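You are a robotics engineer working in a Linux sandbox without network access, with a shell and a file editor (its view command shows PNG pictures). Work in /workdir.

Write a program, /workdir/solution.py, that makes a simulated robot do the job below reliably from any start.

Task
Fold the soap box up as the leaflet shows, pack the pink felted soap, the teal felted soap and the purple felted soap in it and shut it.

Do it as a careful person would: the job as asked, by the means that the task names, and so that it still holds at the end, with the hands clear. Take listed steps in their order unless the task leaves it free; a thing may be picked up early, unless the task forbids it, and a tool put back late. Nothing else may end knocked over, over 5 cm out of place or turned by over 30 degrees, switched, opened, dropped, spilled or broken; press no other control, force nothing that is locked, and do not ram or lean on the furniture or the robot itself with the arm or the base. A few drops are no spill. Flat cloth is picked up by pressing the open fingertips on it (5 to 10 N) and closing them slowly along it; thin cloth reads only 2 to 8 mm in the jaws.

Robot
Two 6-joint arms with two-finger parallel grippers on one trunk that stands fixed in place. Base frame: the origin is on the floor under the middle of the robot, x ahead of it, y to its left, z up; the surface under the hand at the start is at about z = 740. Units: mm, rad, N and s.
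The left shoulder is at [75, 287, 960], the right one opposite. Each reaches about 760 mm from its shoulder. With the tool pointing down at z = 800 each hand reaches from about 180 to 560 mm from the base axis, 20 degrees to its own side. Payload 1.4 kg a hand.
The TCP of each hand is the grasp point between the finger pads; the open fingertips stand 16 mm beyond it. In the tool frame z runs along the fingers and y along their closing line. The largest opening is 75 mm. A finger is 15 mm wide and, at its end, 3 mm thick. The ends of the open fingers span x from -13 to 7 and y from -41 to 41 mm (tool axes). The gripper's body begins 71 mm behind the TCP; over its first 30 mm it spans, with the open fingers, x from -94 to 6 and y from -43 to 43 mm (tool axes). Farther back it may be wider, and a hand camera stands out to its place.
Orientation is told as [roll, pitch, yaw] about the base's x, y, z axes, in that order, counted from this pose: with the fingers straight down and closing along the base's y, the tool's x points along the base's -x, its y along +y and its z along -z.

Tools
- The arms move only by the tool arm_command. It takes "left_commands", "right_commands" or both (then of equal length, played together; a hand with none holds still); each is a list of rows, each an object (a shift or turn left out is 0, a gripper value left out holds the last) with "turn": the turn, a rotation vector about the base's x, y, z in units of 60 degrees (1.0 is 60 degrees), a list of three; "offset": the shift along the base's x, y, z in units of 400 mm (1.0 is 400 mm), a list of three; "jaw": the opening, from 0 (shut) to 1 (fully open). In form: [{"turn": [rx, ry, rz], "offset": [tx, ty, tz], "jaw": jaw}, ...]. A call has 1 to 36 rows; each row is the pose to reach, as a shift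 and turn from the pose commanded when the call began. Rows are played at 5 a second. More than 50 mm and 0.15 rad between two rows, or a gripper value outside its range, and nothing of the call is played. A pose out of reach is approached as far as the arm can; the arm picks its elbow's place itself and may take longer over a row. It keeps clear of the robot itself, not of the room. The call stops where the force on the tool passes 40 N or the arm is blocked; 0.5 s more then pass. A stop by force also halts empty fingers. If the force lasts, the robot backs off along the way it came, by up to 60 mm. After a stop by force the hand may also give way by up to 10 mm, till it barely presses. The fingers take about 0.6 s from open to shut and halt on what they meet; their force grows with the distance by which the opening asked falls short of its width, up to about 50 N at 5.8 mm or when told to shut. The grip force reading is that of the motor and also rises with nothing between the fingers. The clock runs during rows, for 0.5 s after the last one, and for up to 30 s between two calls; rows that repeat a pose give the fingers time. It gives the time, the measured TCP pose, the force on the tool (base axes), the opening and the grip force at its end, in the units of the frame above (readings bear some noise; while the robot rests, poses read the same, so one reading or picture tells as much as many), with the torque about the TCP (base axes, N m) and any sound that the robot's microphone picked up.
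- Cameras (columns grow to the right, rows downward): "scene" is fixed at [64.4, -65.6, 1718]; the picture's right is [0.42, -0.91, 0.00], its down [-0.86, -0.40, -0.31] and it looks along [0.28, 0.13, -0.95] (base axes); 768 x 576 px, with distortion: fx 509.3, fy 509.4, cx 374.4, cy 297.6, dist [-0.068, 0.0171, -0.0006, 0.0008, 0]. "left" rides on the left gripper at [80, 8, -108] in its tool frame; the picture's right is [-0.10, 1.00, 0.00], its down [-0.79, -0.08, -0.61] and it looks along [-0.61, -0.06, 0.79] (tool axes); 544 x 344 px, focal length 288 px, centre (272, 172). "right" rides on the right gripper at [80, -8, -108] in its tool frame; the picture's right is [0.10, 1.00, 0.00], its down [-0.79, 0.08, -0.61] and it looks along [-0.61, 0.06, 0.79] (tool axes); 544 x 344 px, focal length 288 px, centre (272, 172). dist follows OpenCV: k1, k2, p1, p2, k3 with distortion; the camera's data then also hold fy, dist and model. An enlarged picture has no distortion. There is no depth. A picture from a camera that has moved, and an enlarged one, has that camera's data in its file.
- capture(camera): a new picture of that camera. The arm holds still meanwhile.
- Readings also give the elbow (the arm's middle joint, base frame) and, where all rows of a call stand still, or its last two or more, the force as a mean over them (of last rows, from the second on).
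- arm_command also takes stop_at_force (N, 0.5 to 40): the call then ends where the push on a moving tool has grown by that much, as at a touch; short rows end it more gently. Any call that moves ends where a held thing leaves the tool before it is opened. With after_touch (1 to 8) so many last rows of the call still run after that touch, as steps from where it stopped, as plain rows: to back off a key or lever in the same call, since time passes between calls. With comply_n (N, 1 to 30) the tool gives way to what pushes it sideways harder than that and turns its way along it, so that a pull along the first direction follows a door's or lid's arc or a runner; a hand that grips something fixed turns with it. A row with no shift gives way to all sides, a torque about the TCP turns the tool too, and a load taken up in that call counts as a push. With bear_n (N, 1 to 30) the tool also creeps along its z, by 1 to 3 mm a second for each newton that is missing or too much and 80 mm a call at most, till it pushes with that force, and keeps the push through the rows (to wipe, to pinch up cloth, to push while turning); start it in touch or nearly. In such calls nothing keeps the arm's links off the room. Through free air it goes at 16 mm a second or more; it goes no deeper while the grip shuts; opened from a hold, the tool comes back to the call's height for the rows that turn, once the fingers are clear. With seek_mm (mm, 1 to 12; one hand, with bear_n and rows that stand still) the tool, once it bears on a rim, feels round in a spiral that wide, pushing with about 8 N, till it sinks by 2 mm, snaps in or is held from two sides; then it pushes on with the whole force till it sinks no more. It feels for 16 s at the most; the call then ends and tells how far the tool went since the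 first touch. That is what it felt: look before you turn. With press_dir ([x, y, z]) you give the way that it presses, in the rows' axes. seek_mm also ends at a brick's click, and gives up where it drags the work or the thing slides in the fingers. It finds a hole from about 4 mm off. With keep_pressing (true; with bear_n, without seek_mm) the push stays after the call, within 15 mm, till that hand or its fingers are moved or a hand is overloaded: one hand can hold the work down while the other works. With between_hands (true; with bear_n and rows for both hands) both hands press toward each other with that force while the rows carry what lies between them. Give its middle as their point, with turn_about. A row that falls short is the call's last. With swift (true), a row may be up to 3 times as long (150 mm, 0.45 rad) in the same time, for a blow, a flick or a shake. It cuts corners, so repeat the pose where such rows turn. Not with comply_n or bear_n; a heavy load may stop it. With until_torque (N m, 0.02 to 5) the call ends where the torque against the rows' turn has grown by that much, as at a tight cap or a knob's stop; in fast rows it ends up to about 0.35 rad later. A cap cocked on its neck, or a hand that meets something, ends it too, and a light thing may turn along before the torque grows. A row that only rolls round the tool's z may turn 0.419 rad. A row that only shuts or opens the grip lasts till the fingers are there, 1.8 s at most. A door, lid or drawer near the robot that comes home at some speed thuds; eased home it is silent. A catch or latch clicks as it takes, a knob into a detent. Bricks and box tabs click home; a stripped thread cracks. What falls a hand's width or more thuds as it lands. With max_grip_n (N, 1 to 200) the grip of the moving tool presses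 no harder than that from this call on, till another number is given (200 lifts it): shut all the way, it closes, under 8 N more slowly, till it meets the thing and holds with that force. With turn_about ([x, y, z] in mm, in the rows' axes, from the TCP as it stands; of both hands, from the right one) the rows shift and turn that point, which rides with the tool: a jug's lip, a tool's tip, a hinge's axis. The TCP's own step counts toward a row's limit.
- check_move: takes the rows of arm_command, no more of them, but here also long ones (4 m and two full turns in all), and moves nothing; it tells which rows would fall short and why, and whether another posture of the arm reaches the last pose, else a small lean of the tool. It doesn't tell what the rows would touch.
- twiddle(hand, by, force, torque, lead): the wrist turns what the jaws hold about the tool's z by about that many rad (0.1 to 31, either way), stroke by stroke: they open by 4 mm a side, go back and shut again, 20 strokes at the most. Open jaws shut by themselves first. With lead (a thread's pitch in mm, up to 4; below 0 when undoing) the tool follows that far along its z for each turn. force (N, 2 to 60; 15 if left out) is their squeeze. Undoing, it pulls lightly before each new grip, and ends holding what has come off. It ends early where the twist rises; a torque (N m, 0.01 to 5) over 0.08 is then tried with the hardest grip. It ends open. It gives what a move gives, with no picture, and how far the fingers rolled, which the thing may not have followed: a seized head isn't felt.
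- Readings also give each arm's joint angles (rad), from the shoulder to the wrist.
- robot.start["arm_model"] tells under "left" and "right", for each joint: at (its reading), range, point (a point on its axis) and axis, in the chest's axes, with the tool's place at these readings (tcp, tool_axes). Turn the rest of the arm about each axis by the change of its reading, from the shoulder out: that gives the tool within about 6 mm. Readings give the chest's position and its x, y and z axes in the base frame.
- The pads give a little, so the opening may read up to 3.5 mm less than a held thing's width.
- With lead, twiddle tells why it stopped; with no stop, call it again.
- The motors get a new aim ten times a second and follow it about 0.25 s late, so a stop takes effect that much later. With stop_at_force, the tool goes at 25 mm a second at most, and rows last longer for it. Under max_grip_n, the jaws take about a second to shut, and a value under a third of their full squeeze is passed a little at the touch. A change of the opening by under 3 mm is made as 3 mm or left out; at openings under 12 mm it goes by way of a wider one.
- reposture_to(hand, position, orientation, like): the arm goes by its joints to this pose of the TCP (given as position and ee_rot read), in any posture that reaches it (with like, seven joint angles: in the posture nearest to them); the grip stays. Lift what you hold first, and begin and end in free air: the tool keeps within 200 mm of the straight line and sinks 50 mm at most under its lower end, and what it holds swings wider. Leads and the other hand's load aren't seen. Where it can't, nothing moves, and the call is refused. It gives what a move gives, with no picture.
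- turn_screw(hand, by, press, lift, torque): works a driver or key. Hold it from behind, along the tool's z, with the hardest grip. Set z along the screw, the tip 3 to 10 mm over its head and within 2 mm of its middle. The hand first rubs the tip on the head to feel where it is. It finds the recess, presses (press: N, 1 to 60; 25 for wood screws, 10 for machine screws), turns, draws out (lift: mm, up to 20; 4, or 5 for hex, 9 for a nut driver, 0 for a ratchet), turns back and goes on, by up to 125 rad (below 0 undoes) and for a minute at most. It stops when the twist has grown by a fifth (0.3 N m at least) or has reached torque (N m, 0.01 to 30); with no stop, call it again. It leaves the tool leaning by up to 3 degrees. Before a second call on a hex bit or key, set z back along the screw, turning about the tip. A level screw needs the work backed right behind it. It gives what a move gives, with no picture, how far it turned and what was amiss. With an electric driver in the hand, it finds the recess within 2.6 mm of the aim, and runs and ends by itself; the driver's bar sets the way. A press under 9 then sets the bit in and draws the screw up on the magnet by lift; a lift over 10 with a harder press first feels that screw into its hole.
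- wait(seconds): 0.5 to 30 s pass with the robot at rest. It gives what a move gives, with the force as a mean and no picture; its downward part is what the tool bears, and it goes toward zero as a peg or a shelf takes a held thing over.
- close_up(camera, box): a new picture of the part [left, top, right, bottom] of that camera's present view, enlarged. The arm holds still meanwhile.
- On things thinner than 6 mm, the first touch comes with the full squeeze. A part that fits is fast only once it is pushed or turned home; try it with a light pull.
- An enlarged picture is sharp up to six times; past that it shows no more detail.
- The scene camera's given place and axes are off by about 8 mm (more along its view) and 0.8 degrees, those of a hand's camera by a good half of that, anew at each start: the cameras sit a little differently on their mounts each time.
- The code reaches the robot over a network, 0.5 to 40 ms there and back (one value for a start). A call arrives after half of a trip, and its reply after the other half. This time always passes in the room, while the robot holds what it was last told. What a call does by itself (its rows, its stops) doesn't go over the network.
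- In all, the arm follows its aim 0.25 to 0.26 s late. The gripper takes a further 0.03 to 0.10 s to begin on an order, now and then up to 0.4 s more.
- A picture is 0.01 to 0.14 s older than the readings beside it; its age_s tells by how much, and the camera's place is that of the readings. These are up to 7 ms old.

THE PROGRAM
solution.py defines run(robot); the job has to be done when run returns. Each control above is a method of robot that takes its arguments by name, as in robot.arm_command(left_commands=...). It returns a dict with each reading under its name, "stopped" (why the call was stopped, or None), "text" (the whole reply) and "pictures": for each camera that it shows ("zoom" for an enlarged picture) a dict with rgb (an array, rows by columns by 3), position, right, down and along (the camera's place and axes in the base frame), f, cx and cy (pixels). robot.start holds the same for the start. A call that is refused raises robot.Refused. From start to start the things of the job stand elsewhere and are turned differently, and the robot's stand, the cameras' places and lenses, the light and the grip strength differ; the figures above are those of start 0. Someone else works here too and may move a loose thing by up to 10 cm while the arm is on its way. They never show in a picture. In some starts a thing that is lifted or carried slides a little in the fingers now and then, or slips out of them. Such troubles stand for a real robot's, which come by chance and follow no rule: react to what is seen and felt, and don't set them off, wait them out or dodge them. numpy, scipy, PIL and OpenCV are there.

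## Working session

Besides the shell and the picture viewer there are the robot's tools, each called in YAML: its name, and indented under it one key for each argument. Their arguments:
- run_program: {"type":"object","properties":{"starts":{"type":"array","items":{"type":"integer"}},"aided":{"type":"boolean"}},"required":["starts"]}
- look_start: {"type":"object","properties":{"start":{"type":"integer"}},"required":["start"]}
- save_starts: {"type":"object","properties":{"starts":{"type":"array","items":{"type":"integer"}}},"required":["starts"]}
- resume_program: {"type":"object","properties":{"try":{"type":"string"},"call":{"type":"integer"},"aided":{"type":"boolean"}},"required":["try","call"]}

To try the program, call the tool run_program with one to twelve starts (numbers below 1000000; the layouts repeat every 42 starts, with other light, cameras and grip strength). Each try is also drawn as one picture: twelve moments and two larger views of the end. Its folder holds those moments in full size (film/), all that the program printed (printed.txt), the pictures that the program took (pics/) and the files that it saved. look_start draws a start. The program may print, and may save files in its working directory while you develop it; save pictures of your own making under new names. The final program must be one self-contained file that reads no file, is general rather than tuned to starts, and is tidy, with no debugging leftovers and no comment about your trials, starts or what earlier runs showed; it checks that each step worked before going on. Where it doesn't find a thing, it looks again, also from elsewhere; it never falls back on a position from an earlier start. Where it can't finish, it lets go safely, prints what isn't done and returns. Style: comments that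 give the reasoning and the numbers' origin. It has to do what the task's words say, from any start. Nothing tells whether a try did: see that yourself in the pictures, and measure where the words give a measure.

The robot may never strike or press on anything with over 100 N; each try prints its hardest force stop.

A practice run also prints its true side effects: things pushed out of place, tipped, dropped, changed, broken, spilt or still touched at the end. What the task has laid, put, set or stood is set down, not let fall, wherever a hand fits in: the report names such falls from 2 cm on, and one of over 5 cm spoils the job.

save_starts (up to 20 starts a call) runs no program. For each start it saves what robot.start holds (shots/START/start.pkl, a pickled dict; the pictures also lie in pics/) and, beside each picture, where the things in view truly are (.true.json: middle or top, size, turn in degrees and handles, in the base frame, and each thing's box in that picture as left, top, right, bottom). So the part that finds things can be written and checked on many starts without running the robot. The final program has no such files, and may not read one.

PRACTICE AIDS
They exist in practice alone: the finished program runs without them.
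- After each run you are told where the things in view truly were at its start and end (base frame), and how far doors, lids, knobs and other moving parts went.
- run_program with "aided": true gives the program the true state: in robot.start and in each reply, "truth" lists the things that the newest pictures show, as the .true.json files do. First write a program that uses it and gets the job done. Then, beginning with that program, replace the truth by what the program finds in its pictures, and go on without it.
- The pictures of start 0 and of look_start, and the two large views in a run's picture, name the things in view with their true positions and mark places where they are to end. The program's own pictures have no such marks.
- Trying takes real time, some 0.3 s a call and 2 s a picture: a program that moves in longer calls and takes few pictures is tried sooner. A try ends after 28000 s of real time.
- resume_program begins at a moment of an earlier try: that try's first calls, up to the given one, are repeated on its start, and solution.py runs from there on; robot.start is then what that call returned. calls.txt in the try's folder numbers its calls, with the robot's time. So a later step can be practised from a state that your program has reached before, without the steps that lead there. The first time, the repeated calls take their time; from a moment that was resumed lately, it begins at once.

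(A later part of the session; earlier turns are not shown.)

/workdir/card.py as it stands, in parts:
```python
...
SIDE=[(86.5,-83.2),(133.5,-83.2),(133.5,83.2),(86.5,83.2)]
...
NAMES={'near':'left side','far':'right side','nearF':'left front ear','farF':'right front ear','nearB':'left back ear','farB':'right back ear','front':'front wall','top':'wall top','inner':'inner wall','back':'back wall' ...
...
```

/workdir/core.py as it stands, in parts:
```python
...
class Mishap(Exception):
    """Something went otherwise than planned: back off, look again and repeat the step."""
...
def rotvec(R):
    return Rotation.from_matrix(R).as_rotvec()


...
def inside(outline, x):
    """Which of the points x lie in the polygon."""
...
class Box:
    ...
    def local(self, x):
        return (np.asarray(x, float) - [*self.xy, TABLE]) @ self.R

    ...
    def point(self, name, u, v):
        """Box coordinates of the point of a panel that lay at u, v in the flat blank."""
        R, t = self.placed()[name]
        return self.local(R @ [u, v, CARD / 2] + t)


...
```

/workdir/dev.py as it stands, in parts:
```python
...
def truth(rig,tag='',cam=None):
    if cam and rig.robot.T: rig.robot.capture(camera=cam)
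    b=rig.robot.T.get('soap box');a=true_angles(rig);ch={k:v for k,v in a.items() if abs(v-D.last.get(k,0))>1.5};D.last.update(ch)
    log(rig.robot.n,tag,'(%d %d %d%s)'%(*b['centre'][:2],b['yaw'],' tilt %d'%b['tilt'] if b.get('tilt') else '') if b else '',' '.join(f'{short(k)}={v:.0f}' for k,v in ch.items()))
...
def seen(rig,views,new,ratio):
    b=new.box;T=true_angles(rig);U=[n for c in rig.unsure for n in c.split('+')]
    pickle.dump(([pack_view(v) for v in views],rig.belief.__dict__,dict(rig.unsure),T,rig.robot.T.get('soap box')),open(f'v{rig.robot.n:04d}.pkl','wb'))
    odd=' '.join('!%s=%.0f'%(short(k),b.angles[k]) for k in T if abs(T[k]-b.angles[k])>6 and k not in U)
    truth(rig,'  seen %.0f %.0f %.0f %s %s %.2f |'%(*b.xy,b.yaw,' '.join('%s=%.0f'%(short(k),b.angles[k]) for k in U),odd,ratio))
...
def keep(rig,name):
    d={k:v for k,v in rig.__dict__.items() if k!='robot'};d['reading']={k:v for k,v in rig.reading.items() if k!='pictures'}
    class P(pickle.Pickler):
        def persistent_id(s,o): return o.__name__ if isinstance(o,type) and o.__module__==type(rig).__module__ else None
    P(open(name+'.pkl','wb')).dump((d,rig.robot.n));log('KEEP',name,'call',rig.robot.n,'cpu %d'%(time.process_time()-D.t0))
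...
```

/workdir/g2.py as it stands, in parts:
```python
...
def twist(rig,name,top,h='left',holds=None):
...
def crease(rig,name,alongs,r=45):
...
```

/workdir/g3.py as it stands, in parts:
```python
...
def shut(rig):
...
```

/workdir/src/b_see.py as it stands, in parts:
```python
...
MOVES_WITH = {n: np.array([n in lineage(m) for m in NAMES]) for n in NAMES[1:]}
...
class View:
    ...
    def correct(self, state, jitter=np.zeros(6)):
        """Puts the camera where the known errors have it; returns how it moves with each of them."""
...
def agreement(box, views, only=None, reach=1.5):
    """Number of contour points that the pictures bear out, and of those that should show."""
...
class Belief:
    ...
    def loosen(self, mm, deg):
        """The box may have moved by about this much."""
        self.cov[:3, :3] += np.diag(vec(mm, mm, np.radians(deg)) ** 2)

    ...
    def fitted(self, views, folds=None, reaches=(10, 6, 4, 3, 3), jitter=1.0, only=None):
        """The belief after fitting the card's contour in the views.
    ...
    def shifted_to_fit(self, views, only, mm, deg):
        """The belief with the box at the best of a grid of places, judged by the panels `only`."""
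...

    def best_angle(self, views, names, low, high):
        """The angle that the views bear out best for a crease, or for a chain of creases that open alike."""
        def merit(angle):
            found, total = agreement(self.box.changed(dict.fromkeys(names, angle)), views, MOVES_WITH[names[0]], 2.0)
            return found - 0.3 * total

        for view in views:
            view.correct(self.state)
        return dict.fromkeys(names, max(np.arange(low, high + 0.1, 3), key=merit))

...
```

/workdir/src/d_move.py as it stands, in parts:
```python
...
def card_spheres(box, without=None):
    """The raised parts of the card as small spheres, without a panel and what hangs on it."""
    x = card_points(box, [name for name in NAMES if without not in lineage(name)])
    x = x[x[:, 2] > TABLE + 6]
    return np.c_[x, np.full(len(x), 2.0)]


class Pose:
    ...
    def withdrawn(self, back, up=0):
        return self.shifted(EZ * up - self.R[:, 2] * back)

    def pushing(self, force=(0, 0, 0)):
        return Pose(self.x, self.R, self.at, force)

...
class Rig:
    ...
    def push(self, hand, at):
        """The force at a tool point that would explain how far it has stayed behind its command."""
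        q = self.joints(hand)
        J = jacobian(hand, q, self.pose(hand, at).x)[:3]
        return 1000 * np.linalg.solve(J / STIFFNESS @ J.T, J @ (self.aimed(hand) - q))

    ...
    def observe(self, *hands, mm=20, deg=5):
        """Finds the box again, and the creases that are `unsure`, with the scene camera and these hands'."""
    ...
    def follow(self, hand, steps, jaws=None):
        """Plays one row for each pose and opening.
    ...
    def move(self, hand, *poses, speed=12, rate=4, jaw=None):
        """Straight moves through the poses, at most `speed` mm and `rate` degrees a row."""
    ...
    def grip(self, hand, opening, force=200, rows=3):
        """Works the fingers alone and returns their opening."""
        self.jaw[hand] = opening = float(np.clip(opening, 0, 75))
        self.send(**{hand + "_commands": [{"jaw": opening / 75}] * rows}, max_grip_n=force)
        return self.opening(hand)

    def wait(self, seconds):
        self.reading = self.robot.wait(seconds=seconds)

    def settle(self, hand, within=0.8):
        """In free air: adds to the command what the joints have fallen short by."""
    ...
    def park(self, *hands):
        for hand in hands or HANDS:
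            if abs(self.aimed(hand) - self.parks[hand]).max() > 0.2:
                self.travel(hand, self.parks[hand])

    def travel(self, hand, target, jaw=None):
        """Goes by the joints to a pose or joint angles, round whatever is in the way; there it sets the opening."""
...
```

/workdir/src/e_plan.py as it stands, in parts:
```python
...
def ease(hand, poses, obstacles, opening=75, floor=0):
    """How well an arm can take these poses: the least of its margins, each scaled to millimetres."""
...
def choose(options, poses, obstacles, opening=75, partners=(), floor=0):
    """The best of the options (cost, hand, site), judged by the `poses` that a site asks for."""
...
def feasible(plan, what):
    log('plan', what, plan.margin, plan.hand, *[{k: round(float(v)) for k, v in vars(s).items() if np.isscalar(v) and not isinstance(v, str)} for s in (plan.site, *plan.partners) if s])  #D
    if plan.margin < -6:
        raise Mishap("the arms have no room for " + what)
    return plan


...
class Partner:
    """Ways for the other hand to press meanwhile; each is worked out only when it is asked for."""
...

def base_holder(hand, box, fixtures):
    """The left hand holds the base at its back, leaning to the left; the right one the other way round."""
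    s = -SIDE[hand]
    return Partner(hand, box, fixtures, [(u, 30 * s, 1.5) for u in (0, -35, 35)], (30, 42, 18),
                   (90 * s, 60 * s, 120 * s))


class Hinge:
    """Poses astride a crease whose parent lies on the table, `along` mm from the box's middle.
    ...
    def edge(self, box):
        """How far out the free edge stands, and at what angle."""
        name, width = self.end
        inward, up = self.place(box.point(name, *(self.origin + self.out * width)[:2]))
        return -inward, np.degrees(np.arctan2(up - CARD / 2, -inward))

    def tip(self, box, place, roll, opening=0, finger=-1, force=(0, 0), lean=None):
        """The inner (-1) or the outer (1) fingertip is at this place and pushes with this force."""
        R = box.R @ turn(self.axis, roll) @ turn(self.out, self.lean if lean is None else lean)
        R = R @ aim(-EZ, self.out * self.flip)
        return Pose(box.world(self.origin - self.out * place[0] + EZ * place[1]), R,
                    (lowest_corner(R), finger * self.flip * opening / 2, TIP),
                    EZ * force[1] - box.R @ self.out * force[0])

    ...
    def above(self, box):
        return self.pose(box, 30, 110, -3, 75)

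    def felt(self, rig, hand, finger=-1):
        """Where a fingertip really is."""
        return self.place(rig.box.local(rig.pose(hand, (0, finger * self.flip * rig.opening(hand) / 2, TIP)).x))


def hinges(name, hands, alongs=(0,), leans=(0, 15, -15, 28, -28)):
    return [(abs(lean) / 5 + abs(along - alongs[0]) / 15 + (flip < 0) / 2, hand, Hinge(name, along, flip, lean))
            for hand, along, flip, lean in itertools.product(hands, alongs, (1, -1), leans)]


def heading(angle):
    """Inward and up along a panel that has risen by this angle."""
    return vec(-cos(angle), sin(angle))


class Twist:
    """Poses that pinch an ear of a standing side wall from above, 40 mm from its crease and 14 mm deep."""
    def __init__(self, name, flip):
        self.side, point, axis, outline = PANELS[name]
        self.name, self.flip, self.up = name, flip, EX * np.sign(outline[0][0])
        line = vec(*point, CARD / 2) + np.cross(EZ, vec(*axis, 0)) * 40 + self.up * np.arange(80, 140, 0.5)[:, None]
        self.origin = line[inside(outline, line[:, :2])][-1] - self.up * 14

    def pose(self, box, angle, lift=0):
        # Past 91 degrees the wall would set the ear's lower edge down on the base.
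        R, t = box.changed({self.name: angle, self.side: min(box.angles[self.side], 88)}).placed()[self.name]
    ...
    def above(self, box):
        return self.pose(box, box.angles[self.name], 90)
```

```bash
cd /workdir && python3 - <<'EOF'
import re
p='src/b_see.py';s=open(p).read()
i=s.index('    def best_angle(')
s=s[:i]+'''    def best_angles(self, views, names, candidates):
        """Of the candidates for a crease and those that hang on it, the angles that the views bear out best."""
        def merit(angles):
            found, total = agreement(self.box.changed(angles), views, MOVES_WITH[names[0]], 2.0)
            return found - 0.3 * total

        for view in views:
            view.correct(self.state)
        return max((dict(zip(names, np.atleast_1d(row))) for row in candidates), key=merit)

    def followed(self, views, unsure, mm=20, deg=5):
        """The belief after the box has moved a little and the creases in `unsure` have changed.

        Its keys are tuples of creases, its values the angles that they may have now.
        """
        changed = [name for names in unsure for name in names]
        still = ~np.any([MOVES_WITH[name] for name in changed] + [np.zeros(len(NAMES), bool)], 0)
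        new = self.shifted_to_fit(views, still, mm, deg)
        new.loosen(mm / 3, deg / 3)
        if unsure:
            rough = new.fitted(views, reaches=(6, 4, 3), only=still)
            for names, candidates in unsure.items():
                rough.angles |= rough.best_angles(views, names, candidates)
            new.state[:3], new.angles = rough.state[:3], rough.angles
        return new.fitted(views, dict.fromkeys(changed, 4), reaches=(6, 4, 3, 3))
'''
open(p,'w').write(s)
p='dev.py';s=open(p).read()
s=s.replace("U=[n for c in rig.unsure for n in c.split('+')]","U=[n for c in rig.unsure for n in c]")
open(p,'w').write(s)
EOF
cat > src/f_fold.py <<'EOF'


# ---------------------------------------------------------------- what all steps share

def hover(rig, hand, pose):
    """Brings one hand over its work and the other out of sight, and looks; not again if it has just done so."""
    goal = rig.goal[hand]
    if rig.fresh != hand or np.linalg.norm(goal.x - pose.x) > 25 or np.linalg.norm(rotvec(goal.R @ pose.R.T)) > 0.2:
        rig.park(OTHER[hand])
        rig.travel(hand, pose, jaw=75)
        rig.observe(hand)
        rig.fresh = hand


def draw_out(rig, hand, opening=None, back=30, up=25):
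    """Opens the fingers, takes the load off the arm and draws them out."""
    rig.holding.pop(hand, None)
    if opening is not None:
        rig.grip(hand, opening)
    here = rig.pose(hand)
    rig.move(hand, here, here.withdrawn(back, up), speed=15)


def hold_down(rig, hand, way, press=18):
    """The blank weighs less than its creases push with: the other hand has to keep it on the table."""
    box = rig.box
    rig.travel(hand, way.pose(box, up=50), jaw=0)
    rig.move(hand, way.pose(box, up=8))
    rig.settle(hand)
    rig.move(hand, way.pose(box), way.pose(box, 4), way.pose(box, press), speed=5)
    rig.holding[hand] = rig.goal[hand]


def pinch(rig, hand):
    """Shuts the fingers on the card, which then reads 2 mm thick."""
    if not 0.8 < rig.grip(hand, 0, rows=5) < 8:
        raise Mishap("the fingers have missed the card")


def between(low, high):
    return np.arange(low, high + 1, 3.0)


# ---------------------------------------------------------------- folding a panel up from the table

ALONGS = {"near": (0, -40, 40), "far": (0, -40, 40), "near wing": (215, 200, 230), "far wing": (215, 200, 230)}


def prise(rig, hand, hinge):
    """One fingertip presses beside the crease; the other catches the free edge, and the hand rolls it up.

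    The edge slips off at 35 to 50 degrees, so each stroke gains some 8 degrees.
    """
    box = rig.box
    reach = hinge.edge(box)[0]
    wide, near, tight = reach + 17, reach + 5, reach + 2
    rig.move(hand, hinge.pose(box, 10, 9, -3, wide), speed=10, jaw=wide)
    rig.settle(hand)
    rig.move(hand, *(hinge.pose(box, 10, 1.5, -3, wide, press, 0.15) for press in (0, 4)), speed=4)
    rig.grip(hand, near, rows=2)
    rig.move(hand, hinge.pose(box, 4, 1.5, -3, near, 4, 0.15), hinge.pose(box, 4, 1.5, -3, near, 16, 0.15, 2), speed=5)
    rig.grip(hand, reach - 1)
    rig.move(hand, hinge.pose(box, 2, 1.5, 35, tight, 16, 0, 2), rate=2, speed=8)
    rig.wait(3)
    rig.move(hand, hinge.pose(box, 2, 1.5, 20, tight, 5), hinge.pose(box, 2, 3, 20, tight), rate=5)
    draw_out(rig, hand, reach + 13)


def stand_up(rig, hand, hinge):
    """Closes on a prised panel close to its crease, which stands it up; returns how high the tips then are."""
    box = rig.box
    opening = hinge.edge(box)[0] + 18
    rig.move(hand, hinge.pose(box, 10, 9, -5, opening), speed=10, jaw=opening)
    rig.settle(hand)
    rig.move(hand, hinge.pose(box, 9, 3, -5, opening, 2), speed=4)
    pinch(rig, hand)
    return float(np.clip(hinge.felt(rig, hand)[1], 4, 40))


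def bend(rig, hand, hinge, height, roll):
    """Rolls a pinched panel over its crease, holds it there and brings it back upright."""
    def at(angle, press=2.5):
        return hinge.pose(rig.box, height * sin(angle) + 1.4 * cos(angle), height * cos(angle), angle, 2.5, press)

    rig.move(hand, *map(at, np.linspace(0, roll, 4)), speed=8)
    rig.wait(4)
    rig.move(hand, at(roll / 2, 2), at(0, 1), rate=6)


def overbend(rig, hand, hinge):
    bend(rig, hand, hinge, stand_up(rig, hand, hinge), 38)
    draw_out(rig, hand, 56)


def flatten(rig, hand, hinge, goal):
    """One fingertip presses well inside the crease; the other draws the panel in and rolls it down.

    The fingers give, so the panel gets some 20 degrees less far than `goal`.
    """
    box, roll, press = rig.box, 32, 16
    inward = min(hinge.end[1] + 8, 65 - hinge.edge(box)[0])
    rig.move(hand, hinge.pose(box, inward, hinge.end[1] + 15, 4, 75), hinge.pose(box, inward, 9, 4, 75), speed=10)
    rig.settle(hand)
    rig.move(hand, *(hinge.pose(box, inward, 1.5, 4, 75, f) for f in (0, 4, press)), speed=4)
    rig.move(hand, hinge.pose(box, inward, 1.5, roll, 75, press, 0, 3), rate=3)
    # At this opening the outer tip has the panel 42 degrees off the base. The jaws take steps of 3 mm.
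    narrow = inward * sin(42) / sin(42 + roll) - 2
    jaws = np.r_[np.linspace(75, narrow, int((75 - narrow) / 3.05) + 1), narrow, narrow]
    rig.follow(hand, [hinge.pose(box, inward, 1.5, roll, w + 2, press, np.interp(w, [narrow, 60], [0.3, 0]), 3)
                      for w in jaws[1:]], jaws[:-1])
    radius = np.hypot(inward - narrow * cos(roll), narrow * sin(roll))
    low = np.degrees(np.arcsin(radius * sin(180 - goal) / narrow))
    rig.move(hand, hinge.pose(box, radius * cos(180 - goal) + narrow * cos(low), 1.5, low, narrow, press + 2, 0.65), rate=2)
    rig.wait(8)
    truth(rig, 'flat', hand)  #D
    rig.move(hand, hinge.pose(box, inward + 3, 1.5, roll, narrow, press, 0.3), rate=3)
    jaws = np.linspace(narrow, 75, 9)[1:]
    rig.follow(hand, [hinge.pose(box, inward + 3, 1.5, roll, w, press / 2) for w in jaws], jaws)
    rig.move(hand, hinge.pose(box, inward + 3, 3, 15, 75))
    draw_out(rig, hand)


# The arguments of Hinge.pose at both ends of each stroke.
EXTREMES = {prise: [(10, 1, -3, 64, 16, 0.15, 2), (2, 1, 35, 50, 16, 0, 2)],
            overbend: [(10, 2, -3, 64, 3), (8, 8, 38, 0, 2.5)],
            flatten: [(48, 2, 4, 75, 16), (48, 2, 32, 75, 16, 0, 3)]}


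def plan_strokes(box, fixtures, name, strokes=EXTREMES):
    def poses(hinge):
        return [hinge.pose(box, *extreme) for stroke in strokes for extreme in EXTREMES[stroke]] + [hinge.above(box)]

    return choose(hinges(name, HANDS, ALONGS.get(name, (0,))), poses, np.vstack([fixtures, card_spheres(box, name)]))


def work_panel(rig, name, stroke, *arguments):
    """Looks, makes one stroke and looks at what it has done."""
    _, hand, hinge, _ = feasible(plan_strokes(rig.box, rig.fixtures, name, [stroke]), "the " + name)
    hover(rig, hand, hinge.above(rig.box))
    angle = rig.box.angles[name]
    rig.unsure[name,] = between(angle - 3, angle + 24 if stroke is prise else 105)
    for ear in (name + " front ear", name + " back ear"):
        # The ears of a flattened wall meet the card below and are bent outward.
        if ear in PANELS and stroke is flatten:
            rig.unsure[ear,] = between(-45, 9)
    stroke(rig, hand, hinge, *arguments)
    hover(rig, hand, hinge.above(rig.box))


def prise_up(rig, name, angle):
    """Prises until the panel's edge stands high enough for a finger to get under it."""
    for _ in range(4):
        if rig.box.angles[name] < angle:
            work_panel(rig, name, prise)


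def fold_upright(rig, name):
    """Makes a side wall or a wing stay at a right angle."""
    prise_up(rig, name, 25)
    if rig.box.angles[name] < 55:
        work_panel(rig, name, overbend)
    for goal in (172, 178, 184):
        if 45 < rig.box.angles[name] < 86:
            work_panel(rig, name, flatten, goal)
    if rig.box.angles[name] < 83:
        raise Mishap("the " + name + " panel does not stay up")


# ---------------------------------------------------------------- the ears

def plan_ear(box, fixtures, name):
    hand = "right" if "front" in name else "left"

    def poses(twist):
        return [twist.pose(box, angle) for angle in np.linspace(box.angles[name], twist.goal, 6)] + [twist.above(box)]

    return choose([(0, hand, Twist(name, flip)) for flip in (1, -1)], poses, fixtures, 30,
                  [base_holder(OTHER[hand], box, fixtures)])


def fold_ear(rig, name):
    """Pinches an ear from above and turns the wrist about its crease."""
    for _ in range(3):
        if rig.box.angles[name] > 80:
            return
        _, hand, twist, (holder,) = feasible(plan_ear(rig.box, rig.fixtures, name), "the " + name)
        hover(rig, hand, twist.above(rig.box))
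        box = rig.box
        start = box.angles[name]
        hold_down(rig, OTHER[hand], holder)
        rig.unsure[name,] = between(start - 3, 105)
        rig.move(hand, twist.pose(box, start, 35), speed=20, jaw=36)
        rig.move(hand, twist.pose(box, start))
        rig.settle(hand, 1.5)
        pinch(rig, hand)
        for first, last, seconds in ((start, twist.goal, 6), (twist.goal, 0.63 * twist.goal - 6, 0)):
            rig.follow(hand, [twist.pose(box, a) for a in np.linspace(first, last, int(abs(last - first) / 6) + 2)[1:]])
            if seconds:
                rig.wait(seconds)
                truth(rig, 'twisted', hand)  #D
        draw_out(rig, hand, 24, 70, 0)
        draw_out(rig, OTHER[hand], back=40)
        hover(rig, hand, twist.above(rig.box))
    if rig.box.angles[name] < 74:
        raise Mishap("the " + name + " does not stay in")


# ---------------------------------------------------------------- the front wall

FRONT = ("front", "top", "inner")
# How the three creases may stand: prised, pinched or carried, sprung back from the slots, or locked.
FRONT_STATES = ([(0, top, 0) for top in between(0, 45)] + [(front, 25, 16) for front in between(0, 72)]
                + [(front, *end) for front in between(39, 75) for end in ((32, 75), (55, 55))] + [(90, 90, 90)])
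# The outer fingertip's height on the wall, the hand's roll outward and the opening, as the inner
# finger takes the inner wall over the top and down.
ROLL = [(30, 45, 45), (30, 30, 42), (30, 15, 39), (29, 5, 35), (25, 0, 28), (21, 0, 20), (20, 0, 13), (20, 0, 10)]


def carry_front(hinge, box, depth, count=20):
    """The pinched inner wall stays upright while it draws the front wall up."""
    return [hinge.tip(box, vec(0, CARD / 2 + depth) + WALL * heading(a) + 7 * heading(a / 2 + 45), 0, 0, 0,
                      heading(a + 90) * min(a / 10, 3)) for a in np.linspace(0, 85, count)]


def on_front(hinge, box, height, roll, opening, force=(0, 0), outside=1.4):
    """The outer fingertip is on the standing front wall, or that far outside it."""
    return hinge.tip(box, (-outside, height), -roll, opening, 1, force)


def plan_front(box, fixtures):
    def poses(hinge):
        return ([hinge.above(box), *carry_front(hinge, box, 25, 3), on_front(hinge, box, 30, 55, 46, outside=88)]
                + [on_front(hinge, box, *stage, (5, -8)) for stage in ((32, 55, 46), ROLL[2], (8, 0, 10))])

    ridge = Partner("left", box.changed(dict.fromkeys(FRONT, 90)), fixtures, [(66, -82, 53), (-66, -82, 53)],
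                    (33, 42, 22), (60, 90, 120, 30, 150), 28, slice(-1, None))
    return choose(hinges("front", ["right"], leans=(24, -24, 32, -32, 15, -15)), poses, fixtures, 50,
                  [base_holder("left", box, fixtures), ridge])


def raise_front(rig, hinge):
    poses = carry_front(hinge, rig.box, max(stand_up(rig, "right", Hinge("top", 0, hinge.flip, hinge.lean)) - 8, 0))
    rig.move("right", *poses)
    rig.wait(5)
    truth(rig, 'carried', 'right')  #D
    rig.move("right", *poses[:10:-1], poses[11].pushing())
    draw_out(rig, "right", 30, 60, 0)


def roll_front(rig, hinge):
    """The outer finger pushes the wall up against the ears; the inner one comes over and closes on it."""
    box, down = rig.box, 3
    start = on_front(hinge, box, 30, 55, 46, outside=88)
    rig.travel("right", start.withdrawn(15, 15), jaw=46)
    rig.move("right", start, on_front(hinge, box, 31, 55, 46, outside=25), on_front(hinge, box, 32, 55, 46, (5, -3)), speed=8)
    for height, roll, opening in ROLL:
        for _ in range(3):
            pose = on_front(hinge, box, height, roll, opening, (6 if opening > 15 else 3, -down))
            rig.move("right", pose, jaw=opening, rate=3, speed=6)
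            # The card lifts the hand; what it lifts it with is pushed back in the next move.
            enough = down == 19 or hinge.felt(rig, "right", 1)[1] < height + 7
            down = np.clip(-rig.push("right", pose.at)[2], 3, 19)
            if enough:
                break
        truth(rig, f'roll {roll} {opening} {hinge.felt(rig, "right", 1)} {down:.0f}', 'right')  #D
    # Without the holder, a level push would slide the box away.
    here = rig.pose("right", pose.at)
    rig.move("right", here.pushing(-EZ * 5))


def lock_front(rig, ridge):
    """A press on the wall's top sets the tabs on their slots; they go in as the jaws ease."""
    draw_out(rig, "left", back=40)
    box, rig.heard = rig.box, ""
    rig.travel("left", ridge.pose(box, up=45))
    rig.move("left", ridge.pose(box, up=10))
    rig.settle("left")
    for press in (20, 28, 34):
        rig.move("left", ridge.pose(box, 2), ridge.pose(box, press), speed=4)
        truth(rig, f'ridge {press} {box.local(rig.pose("left").x)}', 'right')  #D
        for opening in (7, 12):
            rig.grip("right", opening)
            truth(rig, f'jaws {opening}', 'right')  #D
        if "click" in rig.heard:
            break
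    draw_out(rig, "left", back=40)
    draw_out(rig, "right", 30, 60, 0)


def fold_front(rig):
    for _ in range(3):
        if rig.box.angles["front"] < 15:
            prise_up(rig, "top", 23)
        _, hand, hinge, (holder, ridge) = feasible(plan_front(rig.box, rig.fixtures), "the front wall")
        hover(rig, hand, hinge.above(rig.box))
        if rig.box.angles["front"] > 82:
            return
        hold_down(rig, "left", holder)
        rig.unsure[FRONT] = FRONT_STATES
        if rig.box.angles["front"] < 25:
            raise_front(rig, hinge)
            rig.belief.angles |= dict(zip(FRONT, (40, 25, 16)))
        roll_front(rig, hinge)
        keep(rig, 'rolled')  #D
        rig.belief.angles |= dict.fromkeys(FRONT + ("near front ear", "far front ear", "near", "far"), 90)
        lock_front(rig, ridge)
        hover(rig, hand, hinge.above(rig.box))
        if rig.box.angles["front"] > 82:
            rig.belief.angles |= dict.fromkeys(FRONT, 90)
            return
    raise Mishap("the tabs do not stay in their slots")


# ---------------------------------------------------------------- the back wall and the lid

LID = 163.5
BACK = ("back", "lid")


def by_flap(hinge, box, depth, back, lid, roll, force=0):
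    """The fingers pinch the flap `depth` mm from its crease, with the back wall and the lid at these angles."""
    place = vec(WALL + LID, CARD / 2) + WALL * heading(back) + LID * heading(back + lid) + depth * heading(90 + roll)
    return hinge.tip(box, place, roll, 0, 0, heading(back + lid + 90) * force)


def lid_arc(hinge, box, depth, end, force, count):
    """From the table to `end`: the back wall's angle, the lid's and the hand's roll."""
    return [by_flap(hinge, box, depth, *angles, force * min(angles[0] / 20, 1))
            for angles in np.linspace((0, 0, 0), end, count)]


def plan_lift(box, fixtures, ends, bent, floor=1.5):
    """The left hand lifts the lid to the first of the `ends` that it can; the right one holds the box."""
    def poses(site):
        hinge, end = site
        return [hinge.above(box), by_flap(hinge, box, 10, 0, 0, bent), *lid_arc(hinge, box, 10, end, 1.2, 5)]

    options = [(cost + 3 * k, hand, (hinge, end)) for cost, hand, hinge in hinges("flap", ["left"])
               for k, end in enumerate(ends)]
    return choose(options, poses, fixtures, 30, [base_holder("right", box, fixtures, floor)])


def plan_back(box, fixtures):
    return plan_lift(box, fixtures, [(90, 22, 15), (88, 10, 10), (80, 10, 10)], 0)


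def fold_back(rig):
    """Carries the back wall up by the lid's flap, to crease it, and lays the lid down again for its wings."""
    prise_up(rig, "flap", 22)
    _, hand, (hinge, end), (holder,) = feasible(plan_back(rig.box, rig.fixtures), "the back wall")
    hover(rig, hand, hinge.above(rig.box))
    hold_down(rig, "right", holder)
    rig.unsure = {BACK: [(a, a / 2) for a in between(0, 24)], ("flap",): between(9, 84)}
    poses = lid_arc(hinge, rig.box, stand_up(rig, hand, hinge) - 1, end, 1.2, 30)
    rig.move(hand, *poses, speed=20)
    rig.wait(3)
    truth(rig, 'back up', 'scene')  #D
    if rig.opening(hand) < 0.8:
        raise Mishap("the flap has slipped from the fingers")
    rig.move(hand, *(pose.pushing(-0.3 * pose.force) for pose in poses[::-1]), speed=20)
    draw_out(rig, hand, 56)
    draw_out(rig, "right", back=40)
    hover(rig, hand, hinge.above(rig.box))


def plan_flap(box, fixtures, floor=1.5):
    # The hand rolls with the lid, so that the flap keeps its 72 degrees.
    return plan_lift(box, fixtures, [(back, back / 8, back * 9 / 8 - 18) for back in (75, 65, 55)], 40, floor)


def lid_height(box):
    return box.point("lid", 0, 297)[2]


def fold_flap(rig, floor=1.5):
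    """Bends the flap in and lifts the lid by it, so that it stays high enough for a finger to get under it.

    The flap is left at about 74 degrees: its spring against the front wall is what keeps the lid shut.
    """
    for _ in range(3):
        if lid_height(rig.box) > 28 and rig.box.angles["flap"] > 55:
            return
        prise_up(rig, "flap", 22)
        _, hand, (hinge, end), (holder,) = feasible(plan_flap(rig.box, rig.fixtures, floor), "the lid")
        hover(rig, hand, hinge.above(rig.box))
        hold_down(rig, "right", holder, 18 if floor < 5 else 10)
        rig.unsure = {BACK: [(a, lid) for a in between(0, 60) for lid in (a / 8, a / 2)], ("flap",): between(30, 90)}
        height = stand_up(rig, hand, hinge)
        bend(rig, hand, hinge, height, 40)
        poses = lid_arc(hinge, rig.box, height - 1, end, 0.8, 16)
        rig.move(hand, *poses, speed=20)
        rig.wait(6)
        truth(rig, 'lid up', 'scene')  #D
        rig.move(hand, *poses[:6:-1], poses[6].pushing(), speed=20)
        draw_out(rig, hand, 40, 50, 0)
        draw_out(rig, "right", back=40)
        rig.park()
        rig.observe()
    if lid_height(rig.box) < 18:
        raise Mishap("the lid does not stay off the table")
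EOF
python3 - <<'EOF'
p='/workdir/src/e_plan.py';s=open(p).read()
s=s.replace('''def base_holder(hand, box, fixtures):
    """The left hand holds the base at its back, leaning to the left; the right one the other way round."""
    s = -SIDE[hand]
    return Partner(hand, box, fixtures, [(u, 30 * s, 1.5) for u in (0, -35, 35)], (30, 42, 18),''','''def base_holder(hand, box, fixtures, floor=1.5):
    """The left hand holds the base at its back, leaning to the left; the right one the other way round."""
    s = -SIDE[hand]
    return Partner(hand, box, fixtures, [(u, 30 * s, floor) for u in (0, -35, 35)], (30, 42, 18),''')
s=s.replace('''        self.origin = line[inside(outline, line[:, :2])][-1] - self.up * 14
''','''        self.origin = line[inside(outline, line[:, :2])][-1] - self.up * 14
        # The front wall pushes its ears the last degrees; the back wall would jam on them.
        self.goal = 146 if "front" in name else 160
''')
open(p,'w').write(s)
EOF
```

```text
(no output)
```

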